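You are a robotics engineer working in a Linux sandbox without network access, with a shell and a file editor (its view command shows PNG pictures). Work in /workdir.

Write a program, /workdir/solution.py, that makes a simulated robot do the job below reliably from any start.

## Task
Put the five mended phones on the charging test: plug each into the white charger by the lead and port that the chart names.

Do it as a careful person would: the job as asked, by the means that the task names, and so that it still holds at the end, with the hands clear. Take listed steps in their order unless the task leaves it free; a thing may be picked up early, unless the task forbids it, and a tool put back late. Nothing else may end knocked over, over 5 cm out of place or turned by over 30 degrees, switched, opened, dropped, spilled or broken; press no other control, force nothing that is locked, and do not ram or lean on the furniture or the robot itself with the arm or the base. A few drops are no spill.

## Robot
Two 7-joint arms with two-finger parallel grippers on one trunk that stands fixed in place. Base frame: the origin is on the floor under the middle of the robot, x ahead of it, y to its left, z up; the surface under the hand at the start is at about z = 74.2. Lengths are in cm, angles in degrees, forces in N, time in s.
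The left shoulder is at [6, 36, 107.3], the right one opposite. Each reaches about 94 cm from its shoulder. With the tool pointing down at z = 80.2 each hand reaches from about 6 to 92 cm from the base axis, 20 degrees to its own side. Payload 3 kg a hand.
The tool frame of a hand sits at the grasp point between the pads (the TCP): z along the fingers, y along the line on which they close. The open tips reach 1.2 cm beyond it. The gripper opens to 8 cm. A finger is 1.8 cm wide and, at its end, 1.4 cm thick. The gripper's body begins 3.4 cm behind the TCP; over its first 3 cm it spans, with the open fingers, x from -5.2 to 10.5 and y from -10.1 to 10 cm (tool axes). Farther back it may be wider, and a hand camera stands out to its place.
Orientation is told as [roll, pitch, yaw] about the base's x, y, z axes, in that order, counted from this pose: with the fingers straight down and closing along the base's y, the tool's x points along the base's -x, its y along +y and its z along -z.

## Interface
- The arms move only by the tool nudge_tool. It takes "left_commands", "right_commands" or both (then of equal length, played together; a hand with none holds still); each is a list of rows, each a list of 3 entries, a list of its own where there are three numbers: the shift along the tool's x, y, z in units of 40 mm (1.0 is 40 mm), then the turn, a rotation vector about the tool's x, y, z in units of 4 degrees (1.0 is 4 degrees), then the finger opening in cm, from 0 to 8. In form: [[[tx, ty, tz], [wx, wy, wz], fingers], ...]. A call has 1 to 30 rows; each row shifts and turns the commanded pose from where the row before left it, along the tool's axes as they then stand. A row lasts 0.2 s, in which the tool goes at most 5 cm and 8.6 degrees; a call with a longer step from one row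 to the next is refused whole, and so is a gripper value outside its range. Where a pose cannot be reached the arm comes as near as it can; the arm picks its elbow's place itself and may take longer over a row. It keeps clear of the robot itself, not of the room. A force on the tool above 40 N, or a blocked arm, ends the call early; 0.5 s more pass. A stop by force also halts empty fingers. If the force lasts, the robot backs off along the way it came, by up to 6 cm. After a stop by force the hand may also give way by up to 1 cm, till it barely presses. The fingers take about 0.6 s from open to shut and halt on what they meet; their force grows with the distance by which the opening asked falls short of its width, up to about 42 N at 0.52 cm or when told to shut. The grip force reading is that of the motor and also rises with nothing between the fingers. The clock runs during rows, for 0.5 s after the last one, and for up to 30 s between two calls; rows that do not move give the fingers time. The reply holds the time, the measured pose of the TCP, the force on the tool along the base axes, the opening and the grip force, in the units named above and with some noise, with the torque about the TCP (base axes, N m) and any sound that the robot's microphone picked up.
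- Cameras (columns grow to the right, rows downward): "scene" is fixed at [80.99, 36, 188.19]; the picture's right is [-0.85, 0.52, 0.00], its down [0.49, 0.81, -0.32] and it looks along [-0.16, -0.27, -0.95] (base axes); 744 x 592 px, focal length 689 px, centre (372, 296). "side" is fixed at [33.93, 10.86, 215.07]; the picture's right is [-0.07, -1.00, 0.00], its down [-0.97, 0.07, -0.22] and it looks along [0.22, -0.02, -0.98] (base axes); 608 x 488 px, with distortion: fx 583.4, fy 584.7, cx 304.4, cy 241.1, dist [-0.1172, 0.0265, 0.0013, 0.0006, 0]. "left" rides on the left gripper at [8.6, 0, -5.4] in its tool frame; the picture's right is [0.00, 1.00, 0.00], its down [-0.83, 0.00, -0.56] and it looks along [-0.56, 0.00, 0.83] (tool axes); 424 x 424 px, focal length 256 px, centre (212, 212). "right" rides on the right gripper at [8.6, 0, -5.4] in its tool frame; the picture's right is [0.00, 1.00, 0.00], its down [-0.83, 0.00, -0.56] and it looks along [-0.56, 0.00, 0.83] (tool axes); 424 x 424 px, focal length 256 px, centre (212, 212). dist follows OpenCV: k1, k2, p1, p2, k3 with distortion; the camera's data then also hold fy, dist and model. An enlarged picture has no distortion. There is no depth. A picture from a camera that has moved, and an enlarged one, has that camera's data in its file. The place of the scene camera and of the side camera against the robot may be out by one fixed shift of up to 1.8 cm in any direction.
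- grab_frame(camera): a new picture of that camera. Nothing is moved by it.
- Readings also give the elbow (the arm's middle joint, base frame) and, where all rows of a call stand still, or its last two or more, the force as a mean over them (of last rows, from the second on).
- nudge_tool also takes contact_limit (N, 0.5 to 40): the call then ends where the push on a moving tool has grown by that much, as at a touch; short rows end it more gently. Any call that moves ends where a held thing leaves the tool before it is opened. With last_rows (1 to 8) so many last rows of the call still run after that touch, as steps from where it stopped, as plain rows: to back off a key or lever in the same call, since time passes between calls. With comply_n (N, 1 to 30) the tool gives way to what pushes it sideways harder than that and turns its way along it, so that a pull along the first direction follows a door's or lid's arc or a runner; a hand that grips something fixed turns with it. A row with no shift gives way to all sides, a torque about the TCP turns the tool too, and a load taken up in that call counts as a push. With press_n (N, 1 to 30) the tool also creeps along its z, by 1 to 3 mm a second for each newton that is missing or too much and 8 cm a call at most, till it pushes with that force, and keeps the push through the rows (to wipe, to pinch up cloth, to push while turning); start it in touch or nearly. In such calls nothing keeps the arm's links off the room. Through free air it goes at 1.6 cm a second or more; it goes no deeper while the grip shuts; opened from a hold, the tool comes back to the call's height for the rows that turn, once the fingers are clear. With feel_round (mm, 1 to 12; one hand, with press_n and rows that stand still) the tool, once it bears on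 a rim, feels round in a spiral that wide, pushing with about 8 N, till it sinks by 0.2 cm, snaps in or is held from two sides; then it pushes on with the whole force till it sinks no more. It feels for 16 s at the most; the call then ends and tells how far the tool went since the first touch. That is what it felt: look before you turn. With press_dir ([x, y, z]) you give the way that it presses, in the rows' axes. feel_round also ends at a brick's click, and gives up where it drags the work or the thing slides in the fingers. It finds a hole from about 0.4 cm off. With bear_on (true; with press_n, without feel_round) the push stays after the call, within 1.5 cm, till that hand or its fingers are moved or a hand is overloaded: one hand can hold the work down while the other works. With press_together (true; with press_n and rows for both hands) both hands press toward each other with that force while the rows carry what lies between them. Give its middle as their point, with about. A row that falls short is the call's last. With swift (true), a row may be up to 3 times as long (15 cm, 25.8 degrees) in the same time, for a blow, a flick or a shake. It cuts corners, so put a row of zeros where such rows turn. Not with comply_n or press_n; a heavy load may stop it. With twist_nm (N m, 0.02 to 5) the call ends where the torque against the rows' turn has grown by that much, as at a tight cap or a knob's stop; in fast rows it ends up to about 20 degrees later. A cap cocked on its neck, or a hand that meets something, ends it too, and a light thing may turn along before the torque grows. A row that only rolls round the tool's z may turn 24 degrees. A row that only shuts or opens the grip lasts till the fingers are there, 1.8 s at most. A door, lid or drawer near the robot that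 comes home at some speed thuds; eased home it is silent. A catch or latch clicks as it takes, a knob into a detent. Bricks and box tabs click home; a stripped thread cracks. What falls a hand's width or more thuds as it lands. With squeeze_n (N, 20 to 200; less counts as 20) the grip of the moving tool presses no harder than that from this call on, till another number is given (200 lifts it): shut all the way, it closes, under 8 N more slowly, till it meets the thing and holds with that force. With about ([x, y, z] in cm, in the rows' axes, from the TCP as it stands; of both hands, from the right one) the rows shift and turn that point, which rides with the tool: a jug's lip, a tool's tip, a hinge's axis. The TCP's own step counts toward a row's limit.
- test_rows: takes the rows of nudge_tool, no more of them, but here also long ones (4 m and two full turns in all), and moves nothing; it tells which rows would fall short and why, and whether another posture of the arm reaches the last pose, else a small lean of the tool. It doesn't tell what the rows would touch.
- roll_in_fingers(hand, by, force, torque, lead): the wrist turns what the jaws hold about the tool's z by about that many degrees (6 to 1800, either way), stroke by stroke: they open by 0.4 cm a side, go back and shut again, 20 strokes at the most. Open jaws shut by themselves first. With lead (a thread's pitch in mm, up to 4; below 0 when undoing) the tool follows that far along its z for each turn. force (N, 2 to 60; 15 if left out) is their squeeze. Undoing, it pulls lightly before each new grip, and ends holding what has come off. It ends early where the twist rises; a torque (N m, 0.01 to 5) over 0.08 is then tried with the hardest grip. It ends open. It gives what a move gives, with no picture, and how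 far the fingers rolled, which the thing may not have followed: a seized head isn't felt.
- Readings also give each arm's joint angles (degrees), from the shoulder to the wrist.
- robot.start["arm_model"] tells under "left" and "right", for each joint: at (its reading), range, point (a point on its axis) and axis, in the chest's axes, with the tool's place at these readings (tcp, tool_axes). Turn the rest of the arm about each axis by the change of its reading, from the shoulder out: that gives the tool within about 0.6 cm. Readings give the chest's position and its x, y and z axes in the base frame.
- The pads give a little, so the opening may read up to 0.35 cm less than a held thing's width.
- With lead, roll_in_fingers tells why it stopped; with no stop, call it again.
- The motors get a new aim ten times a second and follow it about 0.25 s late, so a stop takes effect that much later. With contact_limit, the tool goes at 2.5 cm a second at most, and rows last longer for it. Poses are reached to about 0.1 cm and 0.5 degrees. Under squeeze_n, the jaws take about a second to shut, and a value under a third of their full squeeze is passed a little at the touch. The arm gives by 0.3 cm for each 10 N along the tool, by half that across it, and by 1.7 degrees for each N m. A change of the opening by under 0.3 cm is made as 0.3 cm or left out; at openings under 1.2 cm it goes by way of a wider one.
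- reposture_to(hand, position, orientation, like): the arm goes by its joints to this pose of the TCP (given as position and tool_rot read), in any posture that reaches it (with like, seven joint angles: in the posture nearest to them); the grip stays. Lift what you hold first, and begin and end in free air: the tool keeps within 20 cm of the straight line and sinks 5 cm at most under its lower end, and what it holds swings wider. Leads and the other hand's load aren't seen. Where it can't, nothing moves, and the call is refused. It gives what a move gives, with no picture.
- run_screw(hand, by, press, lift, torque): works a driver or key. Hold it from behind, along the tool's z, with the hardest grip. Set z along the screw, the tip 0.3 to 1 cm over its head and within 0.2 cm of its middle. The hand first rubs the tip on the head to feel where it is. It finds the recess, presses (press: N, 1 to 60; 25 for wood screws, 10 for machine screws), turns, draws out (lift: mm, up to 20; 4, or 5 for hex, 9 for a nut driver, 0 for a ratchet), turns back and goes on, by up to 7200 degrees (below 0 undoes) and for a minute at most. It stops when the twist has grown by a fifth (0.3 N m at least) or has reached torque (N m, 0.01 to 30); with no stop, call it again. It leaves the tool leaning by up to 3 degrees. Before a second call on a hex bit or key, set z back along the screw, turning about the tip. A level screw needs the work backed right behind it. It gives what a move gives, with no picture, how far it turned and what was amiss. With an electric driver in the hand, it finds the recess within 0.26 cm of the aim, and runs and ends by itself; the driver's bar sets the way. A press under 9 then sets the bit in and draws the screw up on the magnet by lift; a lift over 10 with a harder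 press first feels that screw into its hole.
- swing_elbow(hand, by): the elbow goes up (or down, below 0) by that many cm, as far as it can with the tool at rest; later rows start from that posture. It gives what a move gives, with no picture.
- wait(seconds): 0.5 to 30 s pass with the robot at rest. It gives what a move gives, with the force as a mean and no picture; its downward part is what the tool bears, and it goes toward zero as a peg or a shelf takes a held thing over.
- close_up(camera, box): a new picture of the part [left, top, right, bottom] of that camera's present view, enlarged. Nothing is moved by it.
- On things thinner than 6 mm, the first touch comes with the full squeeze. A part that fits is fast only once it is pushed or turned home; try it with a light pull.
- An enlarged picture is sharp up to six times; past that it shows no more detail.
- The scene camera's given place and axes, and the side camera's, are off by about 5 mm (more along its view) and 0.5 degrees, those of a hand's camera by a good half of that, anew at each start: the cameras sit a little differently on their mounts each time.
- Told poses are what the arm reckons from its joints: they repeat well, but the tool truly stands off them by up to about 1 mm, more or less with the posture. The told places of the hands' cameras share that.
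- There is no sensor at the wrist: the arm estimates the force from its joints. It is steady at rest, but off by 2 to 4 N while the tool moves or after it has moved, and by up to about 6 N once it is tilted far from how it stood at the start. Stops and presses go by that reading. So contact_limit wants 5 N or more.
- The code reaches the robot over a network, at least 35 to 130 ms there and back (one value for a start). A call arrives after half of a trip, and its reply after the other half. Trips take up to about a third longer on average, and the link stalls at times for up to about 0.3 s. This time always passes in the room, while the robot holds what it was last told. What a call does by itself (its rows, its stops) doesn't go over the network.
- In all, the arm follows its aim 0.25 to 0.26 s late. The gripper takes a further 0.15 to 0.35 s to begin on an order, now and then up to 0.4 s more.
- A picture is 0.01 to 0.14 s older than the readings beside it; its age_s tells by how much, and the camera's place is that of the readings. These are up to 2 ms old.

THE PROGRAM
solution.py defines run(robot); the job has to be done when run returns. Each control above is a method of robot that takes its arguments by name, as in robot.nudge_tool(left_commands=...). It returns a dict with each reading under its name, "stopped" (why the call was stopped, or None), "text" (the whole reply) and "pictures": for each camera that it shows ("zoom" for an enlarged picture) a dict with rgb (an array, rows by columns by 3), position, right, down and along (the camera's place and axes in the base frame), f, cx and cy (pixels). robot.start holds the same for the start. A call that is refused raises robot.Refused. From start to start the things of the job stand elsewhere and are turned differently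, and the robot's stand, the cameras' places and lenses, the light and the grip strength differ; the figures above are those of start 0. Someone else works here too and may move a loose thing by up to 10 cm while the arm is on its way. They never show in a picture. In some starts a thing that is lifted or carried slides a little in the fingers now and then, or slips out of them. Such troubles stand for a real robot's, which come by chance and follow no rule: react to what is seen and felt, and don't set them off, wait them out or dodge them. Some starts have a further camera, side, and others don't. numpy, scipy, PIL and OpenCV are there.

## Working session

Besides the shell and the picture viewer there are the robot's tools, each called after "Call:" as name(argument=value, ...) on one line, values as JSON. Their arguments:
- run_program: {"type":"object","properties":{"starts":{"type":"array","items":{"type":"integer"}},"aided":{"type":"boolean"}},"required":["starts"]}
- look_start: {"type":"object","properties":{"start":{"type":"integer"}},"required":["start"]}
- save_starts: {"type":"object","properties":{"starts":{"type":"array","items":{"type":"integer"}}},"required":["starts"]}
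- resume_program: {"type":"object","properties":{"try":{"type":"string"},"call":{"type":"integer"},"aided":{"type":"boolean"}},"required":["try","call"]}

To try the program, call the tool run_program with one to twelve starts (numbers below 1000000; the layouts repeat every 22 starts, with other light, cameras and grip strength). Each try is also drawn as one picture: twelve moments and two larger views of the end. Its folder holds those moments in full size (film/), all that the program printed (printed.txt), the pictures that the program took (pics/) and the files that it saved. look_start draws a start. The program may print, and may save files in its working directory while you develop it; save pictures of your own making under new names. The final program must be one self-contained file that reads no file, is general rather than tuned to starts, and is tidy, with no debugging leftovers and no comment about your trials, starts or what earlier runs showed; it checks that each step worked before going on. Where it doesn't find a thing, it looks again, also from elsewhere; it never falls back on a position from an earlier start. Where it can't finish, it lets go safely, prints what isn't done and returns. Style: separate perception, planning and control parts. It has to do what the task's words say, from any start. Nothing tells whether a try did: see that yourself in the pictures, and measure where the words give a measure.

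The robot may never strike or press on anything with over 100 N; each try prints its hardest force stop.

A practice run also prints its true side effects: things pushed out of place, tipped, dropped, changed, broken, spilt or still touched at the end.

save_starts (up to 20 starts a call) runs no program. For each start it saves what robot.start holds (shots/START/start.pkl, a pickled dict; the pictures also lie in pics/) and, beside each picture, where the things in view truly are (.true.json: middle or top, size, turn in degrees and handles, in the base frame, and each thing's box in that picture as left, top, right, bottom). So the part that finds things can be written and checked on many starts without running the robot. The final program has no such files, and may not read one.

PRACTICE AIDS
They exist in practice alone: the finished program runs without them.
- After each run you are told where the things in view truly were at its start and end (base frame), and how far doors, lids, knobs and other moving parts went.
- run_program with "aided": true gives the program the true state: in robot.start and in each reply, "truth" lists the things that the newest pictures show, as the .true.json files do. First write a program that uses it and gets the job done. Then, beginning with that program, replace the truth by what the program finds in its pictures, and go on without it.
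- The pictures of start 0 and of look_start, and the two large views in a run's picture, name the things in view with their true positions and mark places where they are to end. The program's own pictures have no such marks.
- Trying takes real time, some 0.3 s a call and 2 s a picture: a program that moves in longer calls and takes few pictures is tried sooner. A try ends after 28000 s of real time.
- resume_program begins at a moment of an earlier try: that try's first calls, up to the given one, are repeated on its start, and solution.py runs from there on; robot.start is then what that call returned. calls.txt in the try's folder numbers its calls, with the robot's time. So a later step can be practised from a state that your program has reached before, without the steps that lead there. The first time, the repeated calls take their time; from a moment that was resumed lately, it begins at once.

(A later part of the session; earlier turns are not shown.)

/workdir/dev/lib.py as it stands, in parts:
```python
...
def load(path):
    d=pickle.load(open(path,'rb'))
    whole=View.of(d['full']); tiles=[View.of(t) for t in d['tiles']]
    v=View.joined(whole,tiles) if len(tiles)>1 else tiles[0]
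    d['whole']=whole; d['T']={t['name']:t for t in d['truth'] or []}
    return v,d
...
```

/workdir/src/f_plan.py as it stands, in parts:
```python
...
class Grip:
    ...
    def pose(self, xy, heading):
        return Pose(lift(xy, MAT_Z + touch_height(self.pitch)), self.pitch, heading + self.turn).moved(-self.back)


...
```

```bash
cd /workdir && cat > dev/elb.py <<'E'
import sys,glob,pickle
for f in sorted(glob.glob(f'/workdir/runs/{sys.argv[1]}/d*.pkl')):
    d=pickle.load(open(f,'rb')); s=d['state']; h=d['hand']
    print(f.split('/')[-1][:9],d['call'],h[0],[round(x) for x in s[h+'_position']],[round(x) for x in s[h+'_tool_rot'][1:]],'elbow',[round(x) for x in s[h+'_elbow']],'q',[round(x) for x in s[h+'_joint angles']])
E
for s in 0 23 34; do echo == $s; python dev/elb.py 019_start$s | head -24; done; echo == 25;  python dev/elb.py 019_start25 | head -40
```

```text
== 0
d001_scen 39 l [56, 9, 111] [22, 0] elbow [22, 31, 136] q [9, 16, 19, 90, 5, 94, 27]
d002_aim. 42 r [61, 11, 85] [0, 92] elbow [26, -16, 124] q [48, 46, -9, 84, 9, 52, -56]
d003_scen 64 l [56, 9, 111] [22, 0] elbow [22, 31, 136] q [9, 16, 19, 90, 5, 94, 28]
d004_aim. 66 l [47, 17, 86] [0, -106] elbow [18, 32, 137] q [1, 9, 23, 146, -8, 26, -76]
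d005_port 75 l [60, 5, 77] [-15, 0] elbow [23, 15, 126] q [58, 41, -24, 118, 28, 14, 15]
d006_held 76 l [60, 5, 77] [-15, 0] elbow [23, 15, 126] q [58, 41, -24, 118, 28, 14, 15]
d007_scen 94 l [56, 9, 111] [22, 1] elbow [20, 26, 135] q [50, 17, -30, 90, 16, 96, 20]
d008_aim. 96 l [57, 23, 86] [0, -111] elbow [22, 29, 135] q [34, 18, -18, 132, 11, 31, -104]
d009_port 105 l [60, 13, 77] [-15, 1] elbow [23, 15, 126] q [60, 41, -30, 123, 49, 13, -8]
d010_held 106 l [60, 13, 77] [-15, 1] elbow [23, 15, 126] q [60, 41, -30, 123, 49, 13, -8]
d011_scen 124 l [56, 9, 111] [22, 0] elbow [19, 24, 135] q [62, 20, -44, 89, 21, 98, 16]
d012_aim. 126 l [52, 4, 86] [0, 45] elbow [16, 16, 132] q [79, 30, -44, 123, 33, 39, 58]
d013_scen 148 l [56, 9, 111] [22, 0] elbow [19, 24, 135] q [64, 21, -48, 89, 22, 98, 15]
d014_aim. 150 l [58, 22, 86] [0, -23] elbow [21, 23, 133] q [57, 25, -41, 129, 29, 35, -28]
d015_port 159 l [60, 16, 77] [-15, 0] elbow [23, 17, 127] q [57, 40, -29, 125, 54, 12, -16]
d016_held 160 l [60, 16, 77] [-15, 0] elbow [23, 17, 127] q [57, 40, -29, 125, 54, 12, -16]
d017_scen 178 l [56, 9, 111] [22, 0] elbow [18, 24, 135] q [64, 20, -47, 90, 21, 97, 16]
d018_scen 190 l [56, 9, 111] [22, 0] elbow [19, 24, 135] q [60, 20, -42, 89, 20, 97, 16]
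d019_scen 202 l [56, 9, 111] [22, 0] elbow [19, 24, 135] q [61, 20, -43, 90, 20, 97, 16]
d020_scen 214 l [56, 9, 111] [22, 0] elbow [19, 24, 135] q [63, 21, -46, 89, 21, 98, 16]
d021_scen 226 l [56, 9, 111] [22, 0] elbow [19, 23, 135] q [65, 22, -49, 89, 22, 98, 15]
d022_scen 238 l [56, 9, 111] [22, 0] elbow [18, 23, 135] q [66, 22, -50, 89, 22, 98, 14]
d023_scen 250 l [56, 9, 111] [22, 0] elbow [19, 24, 135] q [63, 20, -46, 90, 21, 97, 15]
d024_scen 262 l [56, 9, 111] [22, 0] elbow [19, 24, 135] q [63, 21, -46, 89, 21, 98, 15]
== 23
d001_scen 38 r [61, -1, 111] [22, 1] elbow [29, -26, 128] q [16, 35, 19, 61, 1, 103, 34]
d002_aim. 40 r [59, 8, 86] [0, 71] elbow [31, -24, 125] q [17, 43, 27, 93, -24, 50, -17]
d003_port 49 r [65, 6, 77] [-15, 0] elbow [29, -18, 121] q [39, 50, -3, 92, -14, 26, 50]
d004_held 50 r [65, 6, 77] [-15, 0] elbow [29, -18, 121] q [39, 50, -3, 92, -14, 26, 50]
d005_scen 68 r [61, -1, 111] [22, 0] elbow [28, -25, 129] q [23, 34, 9, 62, 6, 103, 32]
d006_aim. 70 r [51, -6, 86] [0, 92] elbow [23, -29, 134] q [14, 20, 19, 129, -12, 33, -50]
d007_port 79 r [65, -8, 77] [-15, 0] elbow [27, -19, 125] q [43, 43, -16, 112, 13, 14, 20]
d008_held 80 r [65, -8, 77] [-15, 0] elbow [27, -19, 125] q [43, 43, -16, 112, 13, 14, 20]
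d009_scen 98 r [61, -1, 111] [22, 0] elbow [27, -23, 129] q [35, 34, -10, 61, 15, 104, 27]
d010_aim. 101 l [63, 18, 86] [0, -101] elbow [25, 27, 132] q [28, 26, -10, 118, 7, 37, -88]
d011_port 110 l [65, -5, 77] [-15, 0] elbow [23, 11, 119] q [65, 56, -32, 92, 33, 29, 20]
d012_held 111 l [65, -5, 77] [-15, 0] elbow [23, 11, 119] q [65, 56, -32, 92, 33, 29, 20]
== 34
d001_scen 38 r [51, -1, 111] [22, 0] elbow [20, -28, 136] q [22, 15, 13, 91, 9, 92, 34]
d002_aim. 40 r [58, 15, 85] [0, 75] elbow [30, -19, 122] q [30, 49, 20, 80, -18, 54, -21]
d003_scen 61 r [51, -1, 111] [21, 0] elbow [20, -28, 136] q [26, 14, 8, 92, 10, 92, 33]
d004_aim. 63 r [55, 18, 85] [0, 13] elbow [27, -16, 123] q [41, 47, 8, 80, -7, 53, 38]
d005_port 72 r [55, 6, 77] [-15, 0] elbow [24, -17, 126] q [49, 41, -8, 111, -18, 18, 60]
d006_held 73 r [55, 6, 77] [-15, 0] elbow [24, -17, 126] q [49, 41, -8, 111, -18, 18, 60]
d007_scen 90 r [51, -1, 111] [22, 0] elbow [19, -28, 136] q [28, 14, 7, 92, 10, 92, 33]
d008_aim. 92 r [53, -21, 86] [0, 116] elbow [21, -32, 136] q [9, 13, 8, 139, -4, 28, -95]
d009_port 102 r [55, -8, 77] [-15, 0] elbow [21, -16, 128] q [61, 36, -24, 129, 34, 7, 9]
d010_held 103 r [55, -8, 77] [-15, 0] elbow [21, -16, 128] q [61, 36, -24, 129, 34, 7, 9]
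d011_scen 120 r [51, -1, 111] [22, 0] elbow [18, -24, 136] q [60, 17, -31, 91, 19, 94, 26]
d012_aim. 123 l [67, 22, 86] [0, -86] elbow [28, 30, 130] q [16, 30, -3, 110, 3, 40, -74]
d013_scen 144 l [51, -1, 111] [22, 0] elbow [16, 20, 134] q [77, 25, -53, 87, 28, 98, 22]
d014_scen 156 l [51, -1, 111] [22, 0] elbow [16, 20, 134] q [79, 25, -55, 88, 29, 98, 22]
d015_aim. 158 l [51, 20, 86] [0, 2] elbow [16, 22, 135] q [77, 21, -54, 140, 33, 32, -2]
d016_scen 179 l [51, -1, 111] [22, 0] elbow [16, 19, 134] q [80, 27, -57, 87, 30, 99, 21]
d017_aim. 181 l [55, 29, 86] [0, 16] elbow [19, 22, 134] q [69, 27, -58, 136, 40, 36, -4]
d018_port 191 l [55, 3, 77] [-15, 0] elbow [17, 11, 125] q [77, 44, -36, 121, 49, 17, 5]
d019_held 192 l [55, 3, 77] [-15, 0] elbow [17, 11, 125] q [77, 44, -36, 121, 49, 17, 5]
d020_scen 210 l [51, -1, 111] [22, 0] elbow [17, 22, 135] q [73, 22, -46, 88, 25, 97, 24]
d021_scen 222 l [51, -1, 111] [22, 0] elbow [17, 22, 134] q [69, 21, -42, 88, 24, 96, 26]
d022_scen 234 l [51, -1, 111] [22, 0] elbow [18, 23, 135] q [64, 20, -35, 88, 22, 95, 27]
d023_aim. 236 l [46, 11, 86] [0, -58] elbow [16, 26, 137] q [64, 11, -30, 143, 11, 28, -34]
d024_scen 257 l [51, -1, 111] [22, 0] elbow [15, 17, 133] q [85, 31, -66, 87, 35, 102, 18]
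== 25
d001_scen 38 r [47, -1, 111] [22, 0] elbow [17, -29, 138] q [20, 8, 17, 101, 11, 89, 35]
d002_aim. 40 r [54, 16, 85] [0, 71] elbow [29, -20, 124] q [30, 45, 22, 88, -20, 51, -12]
d003_scen 61 r [47, -1, 111] [22, 0] elbow [17, -29, 138] q [26, 8, 11, 101, 12, 90, 35]
d004_aim. 63 r [50, 15, 86] [0, 25] elbow [25, -19, 127] q [38, 39, 12, 96, -10, 46, 30]
d005_port 72 r [50, 6, 77] [-15, -1] elbow [22, -16, 128] q [53, 37, -9, 118, -21, 15, 66]
d006_held 73 r [50, 6, 77] [-15, -1] elbow [22, -16, 128] q [53, 37, -9, 118, -21, 15, 66]
d007_scen 89 r [47, -1, 111] [22, 0] elbow [16, -29, 138] q [28, 7, 8, 102, 12, 89, 35]
d008_aim. 91 r [38, 2, 86] [0, -69] elbow [16, -25, 136] q [47, 13, 2, 138, -1, 28, 118]
d009_port 100 r [50, -5, 77] [-15, 0] elbow [19, -16, 130] q [64, 33, -22, 134, 17, 5, 30]
d010_held 101 r [50, -5, 77] [-15, 0] elbow [19, -16, 130] q [64, 33, -22, 134, 17, 5, 30]
d011_scen 119 r [47, -1, 111] [22, 0] elbow [15, -28, 137] q [56, 8, -22, 101, 15, 90, 32]
d012_aim. 121 r [43, -11, 86] [0, 52] elbow [15, -27, 138] q [58, 8, -23, 148, 7, 26, -23]
d013_port 130 r [50, -8, 77] [-15, -1] elbow [17, -14, 129] q [73, 36, -30, 134, 53, 6, -2]
d014_held 131 r [50, -8, 77] [-15, -1] elbow [17, -14, 129] q [73, 36, -30, 134, 53, 6, -2]
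d015_scen 149 r [47, -1, 111] [22, 0] elbow [14, -25, 137] q [82, 12, -50, 100, 20, 92, 28]
d016_aim. 151 r [54, -11, 85] [0, 103] elbow [19, -22, 134] q [58, 22, -30, 128, 20, 34, -89]
d017_scen 172 r [47, -1, 111] [22, 0] elbow [13, -24, 137] q [91, 15, -62, 100, 24, 93, 26]
d018_aim. 175 l [62, 23, 86] [0, -114] elbow [25, 30, 133] q [22, 23, -9, 123, 7, 35, -105]
d019_scen 196 l [47, -1, 111] [22, 0] elbow [12, 20, 135] q [96, 23, -69, 97, 30, 96, 22]
d020_aim. 198 l [47, 22, 86] [0, -2] elbow [13, 24, 137] q [90, 15, -66, 149, 30, 28, -4]
d021_scen 219 l [47, -1, 111] [22, -1] elbow [12, 20, 135] q [98, 24, -72, 97, 32, 97, 21]
d022_aim. 221 l [48, 18, 86] [0, 6] elbow [12, 19, 135] q [96, 25, -68, 143, 44, 35, -1]
d023_port 231 l [50, 3, 77] [-15, -1] elbow [13, 10, 126] q [87, 43, -40, 127, 58, 16, 1]
d024_held 232 l [50, 3, 77] [-15, -1] elbow [13, 10, 126] q [87, 43, -40, 127, 58, 16, 1]
d025_port 241 l [50, 3, 77] [-15, 0] elbow [14, 11, 127] q [83, 41, -37, 128, 53, 14, 4]
d026_held 242 l [50, 3, 77] [-15, 0] elbow [14, 11, 127] q [83, 41, -37, 128, 53, 14, 4]
d027_scen 258 l [46, -1, 111] [22, 0] elbow [13, 23, 136] q [90, 17, -60, 98, 25, 93, 26]
d028_aim. 260 l [46, -23, 86] [0, 6] elbow [12, 7, 121] q [89, 54, -45, 85, 43, 59, 39]
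d029_scen 281 l [47, -1, 111] [22, 0] elbow [13, 22, 136] q [90, 18, -60, 97, 26, 94, 25]
d030_aim. 283 l [39, -16, 86] [0, -92] elbow [11, 13, 130] q [89, 34, -33, 112, 27, 42, -52]
d031_scen 294 l [47, -1, 111] [22, -1] elbow [13, 22, 136] q [91, 19, -62, 97, 27, 95, 24]
d032_scen 305 l [45, 16, 111] [22, 0] elbow [14, 42, 139] q [93, -18, -63, 119, -5, 89, 34]
d033_scen 317 l [47, -1, 111] [22, 0] elbow [13, 22, 136] q [89, 18, -59, 97, 26, 94, 26]
d034_scen 328 l [45, 16, 111] [22, 0] elbow [13, 41, 139] q [90, -17, -61, 119, -3, 89, 33]
d035_scen 340 l [47, -1, 111] [22, 0] elbow [14, 23, 136] q [86, 16, -54, 98, 24, 93, 27]
d036_scen 351 l [45, 16, 111] [22, 0] elbow [13, 40, 139] q [85, -15, -57, 119, -2, 89, 31]
d037_scen 363 l [47, -1, 111] [22, 0] elbow [14, 24, 137] q [83, 15, -51, 98, 23, 93, 28]
d038_scen 374 l [45, 16, 111] [22, 0] elbow [12, 40, 139] q [81, -14, -54, 119, 0, 89, 30]
d039_scen 386 l [47, -1, 111] [22, 0] elbow [14, 24, 137] q [83, 14, -51, 98, 23, 93, 28]
d040_scen 397 l [45, 16, 111] [22, -1] elbow [12, 39, 139] q [81, -13, -54, 118, 0, 89, 29]
```

```bash
cd /workdir && cat > dev/lg.sh <<'E'
#!/bin/bash
# lg.sh RUN [from] [to]  compact log
sed -n "${2:-1},${3:-9999}p" /workdir/runs/$1/log.txt | sed -E "s/\{'press_n': 25.0, 'feel_round': ([0-9]+)\}/feel\1/; s/stopped in row [0-9]+ \((left|right) hand\): //g; s/the (left|right) went/went/; s/score ([0-9]\.[0-9]{2})[0-9]+/score \1/; s/pitch\/turn\/head/pth/; s/, /,/g; s/ cpu[0-9.]+//; s/the commanded pose.*//; s/'//g" | cut -c1-${W:-230}
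E
chmod +x dev/lg.sh; dev/lg.sh 019_start39
```

```text
[28 26s] ORDERS [80.67,13.63] -0.06 [0.02,-0.03,0.0,0.08,-0.01] [(green,0,[5.0,4.1]),(red,1,[5.0,-3.2]),(yellow,2,[5.0,7.8]),(white,3,[5.0,-6.8]),(blue,4,[5.0,0.5])] cam [[0.09,0.13,0.26],[0.32,-0.1,-0.48]]
[39 28s] SCENE d001 gL(12,15,-64|0.98) gS(9,17,-65|0.92) rL(23,16,-113|0.99) rS(19,14,-115|0.98) yL(16,-0,102|0.98) yS(12,1,100|0.94) wL(17,-18,83|1.00) wS(13,-19,83|1.00) bL(15,-12,83|0.97) bS(11,-13,85|0.93)
[39 28s] STEP yellow large left cost 15.16 cord 0.0 at [15.86,-0.03] pth 0.0 180.0 102 goal ([18.5,4.5],0)
[41 40s]   aim d002 err [0.04,0.08] -177 z 74.6 tilt 90
[44 46s]   touch 0.02
[46 49s]   grip 1.5 27.1
[62 69s] SCENE d003 gL(12,15,-64|0.98) gS(9,17,-65|0.91) rL(23,16,-113|0.99) rS(19,14,-115|0.98) yL(18,5,30|0.98) yS(11,2,56|0.96) wL(18,-17,95|1.00) wS(15,-17,102|1.00) bL(-) !true [18.9 -9.7] z74.6 t90 bS(18,-10,93|0.61) !ERR 2.
[73 78s] SCENE d004 gL(12,15,-63|0.99) gS(8,17,-65|0.96) rL(23,16,-114|0.98) rS(19,14,-115|0.97) yL(18,4,29|0.98) yS(11,2,53|0.89) wL(18,-17,94|1.00) wS(15,-17,101|1.00) bL(-) !true [18.9 -9.7] z74.6 t90 bS(18,-10,94|0.66) !ERR 2.
[85 89s] SCENE d005 gL(13,15,-66|0.89) gS(9,17,-62|0.90) rL(24,16,-111|0.98) rS(20,14,-115|0.98) yL(19,4,29|0.99) yS(11,2,55|0.98) wL(19,-18,95|1.00) wS(16,-17,104|1.00) bL(19,-10,98|0.69) bS(-) !true [17.9 -8.1] z74.5 t90
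[85 89s] STEP yellow large left cost 0.4 cord 0.0 at [18.85,4.38] pth -15.0 0.0 29 goal None
[88 104s]   aim d006 err [0.15,-0.08] 1 z 74.6 tilt 90
[91 110s]   touch -0.0
[93 113s]   grip 1.5 27.3
[97 121s]   port d007 [75.52,21.29,76.42] moved [-0.18,-0.1,0.1] score 1.0
[98 121s]   held d008 [-0.08,0.0,-0.06] up -0.5 score 0.92 true [-0.18,-0.04,-0.05] yaw -1.0 tilt 90
[102 127s]    . l feel4 [74.16,21.23,77.57] [0.5,-12.2,0.0] F [-2.2,-1.0,0.4] 1.48 [went: [0.71,-0.02,0.08],heard: snap,sank; ]
[103 132s]    . l feel2 [74.17,21.22,77.57] [1.4,-12.0,-0.4] F [-5.8,-2.2,-0.9] 1.48 [went: [0.01,-0.01,0.0]]
[103 149s]   seat -0.2 off [0.2,-0.07,0.04]
[116 156s] SCENE d009 gL(12,15,-63|0.99) gS(8,17,-62|0.93) rL(23,16,-114|0.99) rS(19,14,-115|0.98) yS(7,2,21|0.96) wL(18,-17,95|1.00) wS(15,-17,102|1.00) bL(19,-10,100|0.91) bS(17,-9,108|0.86)
[116 156s] STEP red large left cost 26.75 cord 0.0 at [23.28,16.02] pth -15.0 0.0 -114 goal None
[118 166s]   aim d010 err [-0.25,-0.03] 1 z 74.4 tilt 88
[121 173s]   touch 0.01
[123 175s]   grip 1.5 26.4
[127 188s]   port d011 [75.42,10.53,76.47] moved [-0.28,0.08,0.15] score 0.99
[128 188s]   held d012 [0.05,0.0,-0.13] up -3.5 score 0.94 true [0.11,-0.03,-0.24] yaw 0.0 tilt 89
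[132 193s]    . l feel4 [73.88,10.48,77.58] [0.6,-14.6,-0.4] F [-1.2,-0.2,-0.3] 1.48 [went: [0.87,-0.03,-0.05],heard: snap,sank; ]
[133 199s]    . l feel2 [73.9,10.46,77.59] [1.3,-14.2,-0.8] F [-7.7,-3.8,2.1] 1.48 [went: [0.02,-0.01,0.01]]
[133 216s]   seat -0.23 off [0.23,-0.07,-0.03]
[146 222s] SCENE d013 gL(10,12,27|0.99) gS(12,16,28|0.99) rS(7,4,-22|0.96) yS(7,2,18|0.95) wL(18,-17,95|1.00) wS(15,-17,101|1.00) bL(19,-10,100|0.90) bS(18,-9,108|0.87)
[146 222s] STEP green large left cost 32.85 cord 2.0 at [13.86,10.47] pth -15.0 0.0 31 goal ([21.5,21.0],0)
[148 230s]   aim d014
[151 237s]   touch 0.01
[153 240s]   grip 0.24 26.7
[169 260s] SCENE d015 gL(20,21,60|0.92) gS(12,19,36|0.99) rS(6,5,-44|0.96) yS(7,2,16|0.96) wL(18,-17,95|1.00) wS(15,-17,102|1.00) bL(19,-10,100|0.91) bS(18,-8,108|0.86)
[169 260s] STEP green large left cost 14.41 cord 0.0 at [19.67,20.85] pth -15.0 0.0 60 goal None
[171 269s]   aim d016 err [0.28,0.09] 1 z 75.1 tilt 62
[174 276s]   touch 0.01
[176 278s]   grip 1.55 26.2
[181 294s]   port d017 [75.49,17.71,76.47] moved [-0.21,-0.03,0.15] score 0.28
[185 302s]   port d018 [75.54,17.71,76.42] moved [-0.16,-0.03,0.1] score 0.36
[189 310s]   port d019 [75.47,17.69,76.49] moved [-0.23,-0.05,0.17] score 0.28
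[189 310s] TROUBLE the port does not show
[204 331s] SCENE d020 gL(15,19,38|0.61) !ERR 6.1 17 gS(21,21,32|0.90) !ERR 6.1 4 rS(6,5,-36|0.97) yS(7,2,29|0.96) wL(18,-17,95|1.00) wS(15,-17,102|1.00) bL(19,-10,100|0.91) bS(18,-9,107|0.88)
[204 331s] STEP green large left cost 22.2 cord 0.0 at [14.82,19.33] pth -15.0 0.0 38 goal None
[206 339s]   aim d021 err [2.48,5.19] -17 z 75.2 tilt 75
[209 346s]   touch 0.02
[211 349s]   grip 1.09 26.9
[211 349s] TROUBLE the fingers hold 1.09 cm,not 1.6 cm
[224 356s] SCENE d022 gL(20,21,28|0.54) !ERR 0.2 26 gS(15,20,37|0.99) rS(6,5,-35|0.96) yS(7,2,28|0.96) wL(18,-17,95|1.00) wS(15,-17,102|1.00) bL(19,-10,100|0.89) bS(17,-8,107|0.87)
[224 356s] STEP green large left cost 32.77 cord 2.0 at [23.51,17.96] pth -15.0 0.0 67 goal ([23.0,25.5],0)
[226 365s]   aim d023
[229 371s]   touch -0.17
[231 374s]   grip 0.22 26.7
[247 394s] SCENE d024 gL(-) !true [20.5 -0. ] z107.2 t17 gS(-) !true [20.6 -1.1] z84.4 t12 rS(15,10,44|0.98) yS(-) !true [6.6 1.8] z74.5 t90 wL(18,-17,94|1.00) wS(15,-17,102|1.00) bL(19,-10,100|0.90) bS(18,-9,108|0.86)
[258 401s] SCENE d025 gL(-) !true [21.8 17. ] z107.0 t17 gS(14,15,70|0.51) !ERR 12.7 58 rS(16,11,45|0.97) yS(7,2,28|0.94) wL(18,-17,94|1.00) wS(15,-17,101|1.00) bL(19,-10,102|0.90) bS(17,-9,107|0.87)
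[270 413s] SCENE d026 gL(-) !true [48.2 25.3] z133.8 t3 gS(-) !true [52.1 25.4] z110.3 t9 rS(16,10,42|0.99) yS(7,2,27|0.97) wL(19,-18,95|1.00) wS(16,-17,103|1.00) bL(19,-10,98|0.92) bS(18,-9,108|0.89)
[281 420s] SCENE d027 gL(-) !true [48.2 25.3] z133.8 t3 gS(-) !true [52.1 25.4] z110.3 t9 rS(16,10,44|0.99) yS(-) !true [6.6 1.8] z74.5 t90 wL(19,-18,95|1.00) wS(16,-17,103|1.00) bL(19,-10,99|0.93) bS(18,-9,105|0.85)
[281 420s] STEP white large right cost 65.9 cord 8.0 at [18.37,-27.69] pth 0.0 0.0 89 goal ([36.2,-18.0],0)
[283 429s]   aim d028
[286 435s]   touch 0.11
[288 438s]   grip 0.24 26.7
[305 466s] SCENE d029 gL(-) !true [20.3 -0. ] z107.2 t17 gS(12,-4,82|0.51) !ERR 13.2 63 rS(16,11,44|0.99) yS(-) !true [6.6 1.8] z74.5 t90 wL(26,-17,9|0.74) wS(19,-17,4|1.00) bL(19,-10,97|0.89) bS(-) !true [17.8 -8.3] z74.5 t90
[316 473s] SCENE d030 gL(-) !true [21.9 17.1] z107.1 t17 gS(14,15,58|0.50) !ERR 12.7 51 rS(16,11,45|0.98) yS(7,2,28|0.93) wL(26,-17,14|0.91) wS(19,-17,5|1.00) bL(19,-10,100|0.89) bS(17,-9,108|0.83)
[328 486s] SCENE d031 gL(-) !true [48.1 25.3] z133.9 t3 gS(-) !true [52.  25.4] z110.5 t9 rS(16,10,42|0.99) yS(7,2,27|0.97) wL(26,-17,8|0.84) wS(19,-17,3|1.00) bL(19,-10,94|0.87) bS(18,-9,108|0.86)
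[339 494s] SCENE d032 gL(-) !true [48.1 25.2] z133.9 t3 gS(-) !true [52.  25.4] z110.5 t9 rS(16,10,44|0.99) yS(-) !true [6.6 1.8] z74.5 t90 wL(26,-17,14|0.80) wS(19,-17,5|1.00) bL(19,-10,95|0.92) bS(18,-9,105|0.83)
[339 494s] STEP white large left cost 48.0 cord 0.0 at [25.94,-17.01] pth -15.0 0.0 9 goal None
[341 502s]    . l {} [56.33,-3.19,85.76] [0.0,-0.1,8.9] F [-0.4,0.5,0.3] 2.37 [heard: thud,thud,thud,thud]
[342 507s]   aim d033 err [0.07,0.05] -3 z 74.4 tilt 90
[345 514s]   touch -0.19
[347 515s]    . l {} [54.23,-3.28,76.2] [0.4,-15.0,8.7] F [-0.9,0.3,3.5] 0.2 [the force on the tool passed its limit at 40 N (the readings are from after the stop); ]
[347 517s]   grip 0.2 26.8
[347 517s] TROUBLE the fingers hold 0.2 cm,not 1.6 cm
[360 523s] SCENE d034 gL(-) !true [53.4 -2.8] z0.9 t94 gS(-) !true [43.3  4.4] z0.4 t88 rS(16,10,44|0.99) yS(7,2,29|0.96) wL(26,-17,12|0.75) wS(19,-18,-7|1.00) bL(19,-10,97|0.90) bS(17,-9,109|0.82)
[371 531s] SCENE d035 gL(-) !true [53.4 -2.8] z0.9 t94 gS(-) !true [43.3  4.4] z0.4 t88 rS(16,11,45|0.97) yS(7,2,28|0.93) wL(25,-17,21|0.53) !ERR 0.4 13 wS(19,-18,-7|1.00) bL(19,-10,100|0.90) bS(17,-9,108|0.84)
[383 542s] SCENE d036 gL(-) !true [53.4 -2.8] z0.9 t94 gS(-) !true [43.3  4.4] z0.4 t88 rS(16,10,42|0.99) yS(7,1,27|0.97) wL(26,-17,9|0.92) wS(19,-18,-9|1.00) bL(19,-10,93|0.87) bS(18,-9,108|0.86)
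[394 550s] SCENE d037 gL(-) !true [53.4 -2.8] z0.9 t94 gS(-) !true [43.3  4.4] z0.4 t88 rS(16,10,45|0.99) yS(-) !true [6.6 1.8] z74.5 t90 wL(26,-17,14|0.66) wS(19,-18,-8|1.00) bL(19,-10,94|0.92) bS(18,-9,105|0.83)
[394 550s] STEP white large left cost 63.0 cord 0.0 at [25.52,-17.12] pth -15.0 0.0 12 goal None
[397 563s]   aim d038 err [0.08,-0.07] 0 z 74.4 tilt 90
[400 571s]   touch -0.11
[402 574s]   grip 1.5 27.1
[407 588s]   port d039 [75.46,6.93,76.54] moved [-0.24,0.13,0.22] score 1.0
[408 588s]   held d040 [0.03,-0.0,0.06] up 1.0 score 0.72 true [-0.06,-0.02,-0.05] yaw 0.0 tilt 90
[410 592s]    . l feel4 [73.9,6.85,77.66] [0.1,-12.1,-1.1] F [-2.8,0.9,3.4] 1.5 [went: [0.7,-0.01,0.07],heard: snap,sank; ]
[411 596s]    . l feel2 [73.87,6.85,77.67] [0.9,-11.7,-1.6] F [-5.4,-2.6,-1.0] 1.5 [went: [-0.03,0.0,0.0]]
[411 613s]   seat -0.04 off [0.04,-0.08,0.14]
[414 617s]    . l {} [61.09,13.85,111.17] [-0.1,21.5,-0.5] F [3.5,0.9,-3.3] 0.0 [heard: pop]
[424 620s] SCENE d041 gL(-) !true [53.4 -2.8] z0.9 t94 gS(-) !true [43.3  4.4] z0.4 t88 rS(16,11,44|0.98) yS(7,2,29|0.96) wS(13,-7,-144|0.52) !ERR 7.6 37 bL(19,-10,97|0.89) bS(17,-9,109|0.82)
[435 626s] SCENE d042 gL(-) !true [53.4 -2.8] z0.9 t94 gS(-) !true [43.3  4.4] z0.4 t88 rS(16,11,46|0.97) yS(7,2,28|0.93) wS(23,3,-127|0.53) !ERR 13.5 72 bL(19,-10,100|0.90) bS(17,-9,108|0.84)
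[447 637s] SCENE d043 gL(-) !true [53.4 -2.8] z0.9 t94 gS(-) !true [43.3  4.4] z0.4 t88 rS(16,10,42|0.99) yS(7,2,28|0.97) wS(3,11,76|0.55) !ERR 44.7 78 bL(19,-10,94|0.87) bS(-) !true [17.8 -8.3] z74.5 t90
[458 643s] SCENE d044 gL(-) !true [53.4 -2.8] z0.9 t94 gS(-) !true [43.3  4.4] z0.4 t88 rS(16,10,46|0.94) yS(-) !true [6.6 1.8] z74.5 t90 wS(23,3,-129|0.58) !ERR 31.2 53 bL(19,-10,95|0.92) bS(18,-9,105|0.83)
[458 643s] STEP blue large right cost 59.35 cord 3.0 at [17.98,-15.21] pth -15.0 0.0 98 goal ([24.0,-24.0],0)
[460 651s]   aim d045
[463 657s]   touch 0.1
[465 660s]   grip 0.21 27.3
[482 686s] SCENE d046 gL(-) !true [53.4 -2.8] z0.9 t94 gS(-) !true [43.3  4.4] z0.4 t88 rS(16,11,44|0.98) yS(7,2,29|0.95) wS(22,3,60|0.68) !ERR 7.6 71 bL(18,-24,-10|0.96) bS(22,-15,52|0.95)
[493 691s] SCENE d047 gL(-) !true [53.4 -2.8] z0.9 t94 gS(-) !true [43.3  4.4] z0.4 t88 rS(16,11,45|0.97) yS(7,2,28|0.92) wS(-) !true [17.5 15.3] z112.6 t89 bL(-) !true [ 18.  -23.6] z74.6 t88 bS(22,-15,52|0.89)
[505 701s] SCENE d048 gL(-) !true [53.4 -2.8] z0.9 t94 gS(-) !true [43.3  4.4] z0.4 t88 rS(16,10,42|0.99) yS(7,2,27|0.97) wS(3,11,77|0.55) !ERR 44.8 76 bL(19,-24,-11|0.97) bS(22,-15,51|0.98)
[516 708s] SCENE d049 gL(-) !true [53.4 -2.8] z0.9 t94 gS(-) !true [43.3  4.4] z0.4 t88 rS(16,10,45|0.99) yS(-) !true [6.6 1.8] z74.5 t90 wS(-) !true [45.4 24.8] z139.3 t93 bL(19,-24,-10|0.97) bS(22,-15,52|0.88)
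[516 708s] STEP blue large left cost 48.4 cord 0.0 at [18.74,-23.57] pth -15.0 0.0 -11 goal None
[519 721s]   aim d050 err [0.09,-0.14] 0 z 74.6 tilt 88
[522 728s]   touch 0.07
[524 730s]   grip 1.51 26.7
[528 744s]   port d051 [75.57,14.16,76.49] moved [-0.13,0.07,0.17] score 0.56
[529 744s]   held d052 [0.07,0.0,0.03] up -2.0 score 0.94 true [-0.03,-0.09,-0.11] yaw 0.0 tilt 88
[533 749s]    . l feel4 [73.96,14.06,77.55] [-0.2,-14.7,0.2] F [-1.4,0.6,-0.1] 1.51 [went: [0.81,-0.07,0.06],heard: snap,sank; ]
[534 754s]    . l feel2 [73.97,14.05,77.56] [0.5,-14.3,-0.1] F [-5.1,-4.4,-0.8] 1.51 [went: [0.01,-0.01,0.01]]
[534 771s]   seat -0.12 off [0.12,-0.11,0.07]
[547 777s] SCENE d053 gL(-) !true [53.4 -2.8] z0.9 t94 gS(-) !true [43.3  4.4] z0.4 t88 rS(16,11,44|0.98) yS(7,2,28|0.83) wS(14,-11,32|0.60) !ERR 13.2 3 bS(-) !true [ 11.2 -10.5] z74.5 t90
[558 783s] SCENE d054 gL(-) !true [53.4 -2.8] z0.9 t94 gS(-) !true [43.3  4.4] z0.4 t88 rS(16,11,40|0.92) yS(7,2,29|0.92) wS(23,3,45|0.52) !ERR 14.6 40 bS(11,-10,-28|0.94)
[570 793s] SCENE d055 gL(-) !true [53.4 -2.8] z0.9 t94 gS(-) !true [43.3  4.4] z0.4 t88 rS(16,10,42|0.99) yS(6,8,-12|0.61) !ERR 6.0 40 wS(3,11,77|0.54) !ERR 43.9 54 bS(12,-11,-31|0.95)
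[571 793s]    . r {} [57.64,-0.81,111.11] [0.2,22.0,-0.1] F [-0.7,0.3,1.2] 0.0 [right hand out of reach,approached as far as the arm can: row 2 (row 2: joint 1 at its end (1 is at the shoulder); short by 3.7 cm and 0.0 degrees)]
[583 806s] SCENE d056 gL(-) !true [53.4 -2.8] z0.9 t94 gS(-) !true [43.3  4.4] z0.4 t88 rS(16,11,44|0.98) yS(7,2,28|0.83) wS(22,3,49|0.60) !ERR 8.3 35 bS(11,-10,-28|0.95)
[594 812s] SCENE d057 gL(-) !true [53.4 -2.8] z0.9 t94 gS(-) !true [43.3  4.4] z0.4 t88 rS(16,11,45|0.97) yS(7,2,29|0.91) wS(22,3,44|0.57) !ERR 12.7 58 bS(11,-10,-29|0.94)
[606 822s] SCENE d058 gL(-) !true [53.4 -2.8] z0.9 t94 gS(-) !true [43.3  4.4] z0.4 t88 rS(16,10,42|0.99) yS(6,8,-11|0.62) !ERR 6.1 39 wS(23,3,40|0.61) !ERR 31.5 22 bS(12,-11,-32|0.95)
[607 822s]    . r {} [57.61,-0.66,111.33] [0.2,21.6,-0.1] F [1.2,-0.5,0.3] 0.0 [right hand out of reach,approached as far as the arm can: row 2 (row 2: joint 1 at its end (1 is at the shoulder); short by 3.6 cm and 0.0 degrees)]
[619 834s] SCENE d059 gL(-) !true [53.4 -2.8] z0.9 t94 gS(-) !true [43.3  4.4] z0.4 t88 rS(16,11,43|0.98) yS(7,2,28|0.82) wS(22,1,12|0.74) !ERR 7.7 1 bS(11,-10,-28|0.94)
[630 840s] SCENE d060 gL(-) !true [53.4 -2.8] z0.9 t94 gS(-) !true [43.3  4.4] z0.4 t88 rS(16,11,46|0.98) yS(7,2,29|0.92) wS(22,3,44|0.58) !ERR 13.4 53 bS(11,-10,-28|0.94)
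[642 850s] SCENE d061 gL(-) !true [53.4 -2.8] z0.9 t94 gS(-) !true [43.3  4.4] z0.4 t88 rS(16,10,42|0.99) yS(6,8,-11|0.61) !ERR 6.0 39 wS(23,3,41|0.61) !ERR 30.2 40 bS(12,-11,-31|0.95)
[643 850s]    . r {} [57.93,-1.1,111.12] [0.0,22.0,0.1] F [-1.5,0.4,-0.3] 0.0 [right hand out of reach,approached as far as the arm can: row 1 (row 1: joint 1 at its end (1 is at the shoulder); short by 0.7 cm and 0.0 degrees)]
[655 862s] SCENE d062 gL(-) !true [53.4 -2.8] z0.9 t94 gS(-) !true [43.3  4.4] z0.4 t88 rS(16,11,43|0.98) yS(7,2,28|0.84) wS(17,-3,-178|0.57) !ERR 3.0 12 bS(11,-10,-29|0.95)
[666 868s] SCENE d063 gL(-) !true [53.4 -2.8] z0.9 t94 gS(-) !true [43.3  4.4] z0.4 t88 rS(16,11,45|0.97) yS(7,2,29|0.92) wS(22,3,42|0.53) !ERR 13.4 48 bS(11,-10,-27|0.94)
[678 878s] SCENE d064 gL(-) !true [53.4 -2.8] z0.9 t94 gS(-) !true [43.3  4.4] z0.4 t88 rS(16,10,42|0.99) yS(6,8,-11|0.62) !ERR 6.1 39 wS(23,3,42|0.61) !ERR 29.7 46 bS(12,-10,-31|0.95)
[679 878s]    . r {} [58.07,-1.07,111.36] [0.2,21.8,-0.1] F [-0.2,-1.2,0.6] 0.0 [right hand out of reach,approached as far as the arm can: row 1 (row 1: joint 1 at its end (1 is at the shoulder); short by 0.8 cm and 0.0 degrees)]
[691 890s] SCENE d065 gL(-) !true [53.4 -2.8] z0.9 t94 gS(-) !true [43.3  4.4] z0.4 t88 rS(16,11,44|0.99) yS(7,2,28|0.84) wS(22,3,43|0.70) !ERR 9.4 55 bS(11,-10,-29|0.95)
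[702 896s] SCENE d066 gL(-) !true [53.4 -2.8] z0.9 t94 gS(-) !true [43.3  4.4] z0.4 t88 rS(16,11,45|0.97) yS(7,2,29|0.93) wS(6,14,170|0.54) !ERR 9.4 9 bS(11,-10,-28|0.94)
[714 906s] SCENE d067 gL(-) !true [53.4 -2.8] z0.9 t94 gS(-) !true [43.3  4.4] z0.4 t88 rS(16,10,42|0.99) yS(6,8,-11|0.60) !ERR 6.1 39 wS(23,3,42|0.59) !ERR 29.9 45 bS(12,-11,-30|0.95)
[715 906s]    . r {} [58.1,-1.18,111.27] [0.0,21.7,0.1] F [-1.5,0.7,-0.1] 0.0 [right hand out of reach,approached as far as the arm can: row 1 (row 1: joint 1 at its end (1 is at the shoulder); short by 0.8 cm and 0.0 degrees)]
[727 919s] SCENE d068 gL(-) !true [53.4 -2.8] z0.9 t94 gS(-) !true [43.3  4.4] z0.4 t88 rS(16,11,44|0.98) yS(7,2,28|0.83) wS(23,3,42|0.68) !ERR 9.5 50 bS(11,-10,-29|0.95)
[738 924s] SCENE d069 gL(-) !true [53.4 -2.8] z0.9 t94 gS(-) !true [43.3  4.4] z0.4 t88 rS(16,11,45|0.97) yS(7,2,29|0.92) wS(5,14,175|0.59) !ERR 11.3 5 bS(11,-10,-28|0.94)
[750 934s] SCENE d070 gL(-) !true [53.4 -2.8] z0.9 t94 gS(-) !true [43.3  4.4] z0.4 t88 rS(16,10,42|0.99) yS(6,8,5|0.69) !ERR 6.8 23 wS(3,11,81|0.56) !ERR 42.8 74 bS(12,-11,-30|0.95)
[751 934s]    . r {} [57.69,-0.74,111.24] [0.4,22.1,-0.3] F [-1.0,0.8,0.9] 0.0 [right hand out of reach,approached as far as the arm can: row 2 (row 2: joint 1 at its end (1 is at the shoulder); short by 3.7 cm and 0.0 degrees)]
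[751 940s] DEV ABORT
[752 944s] END real 999 cpu 189
```

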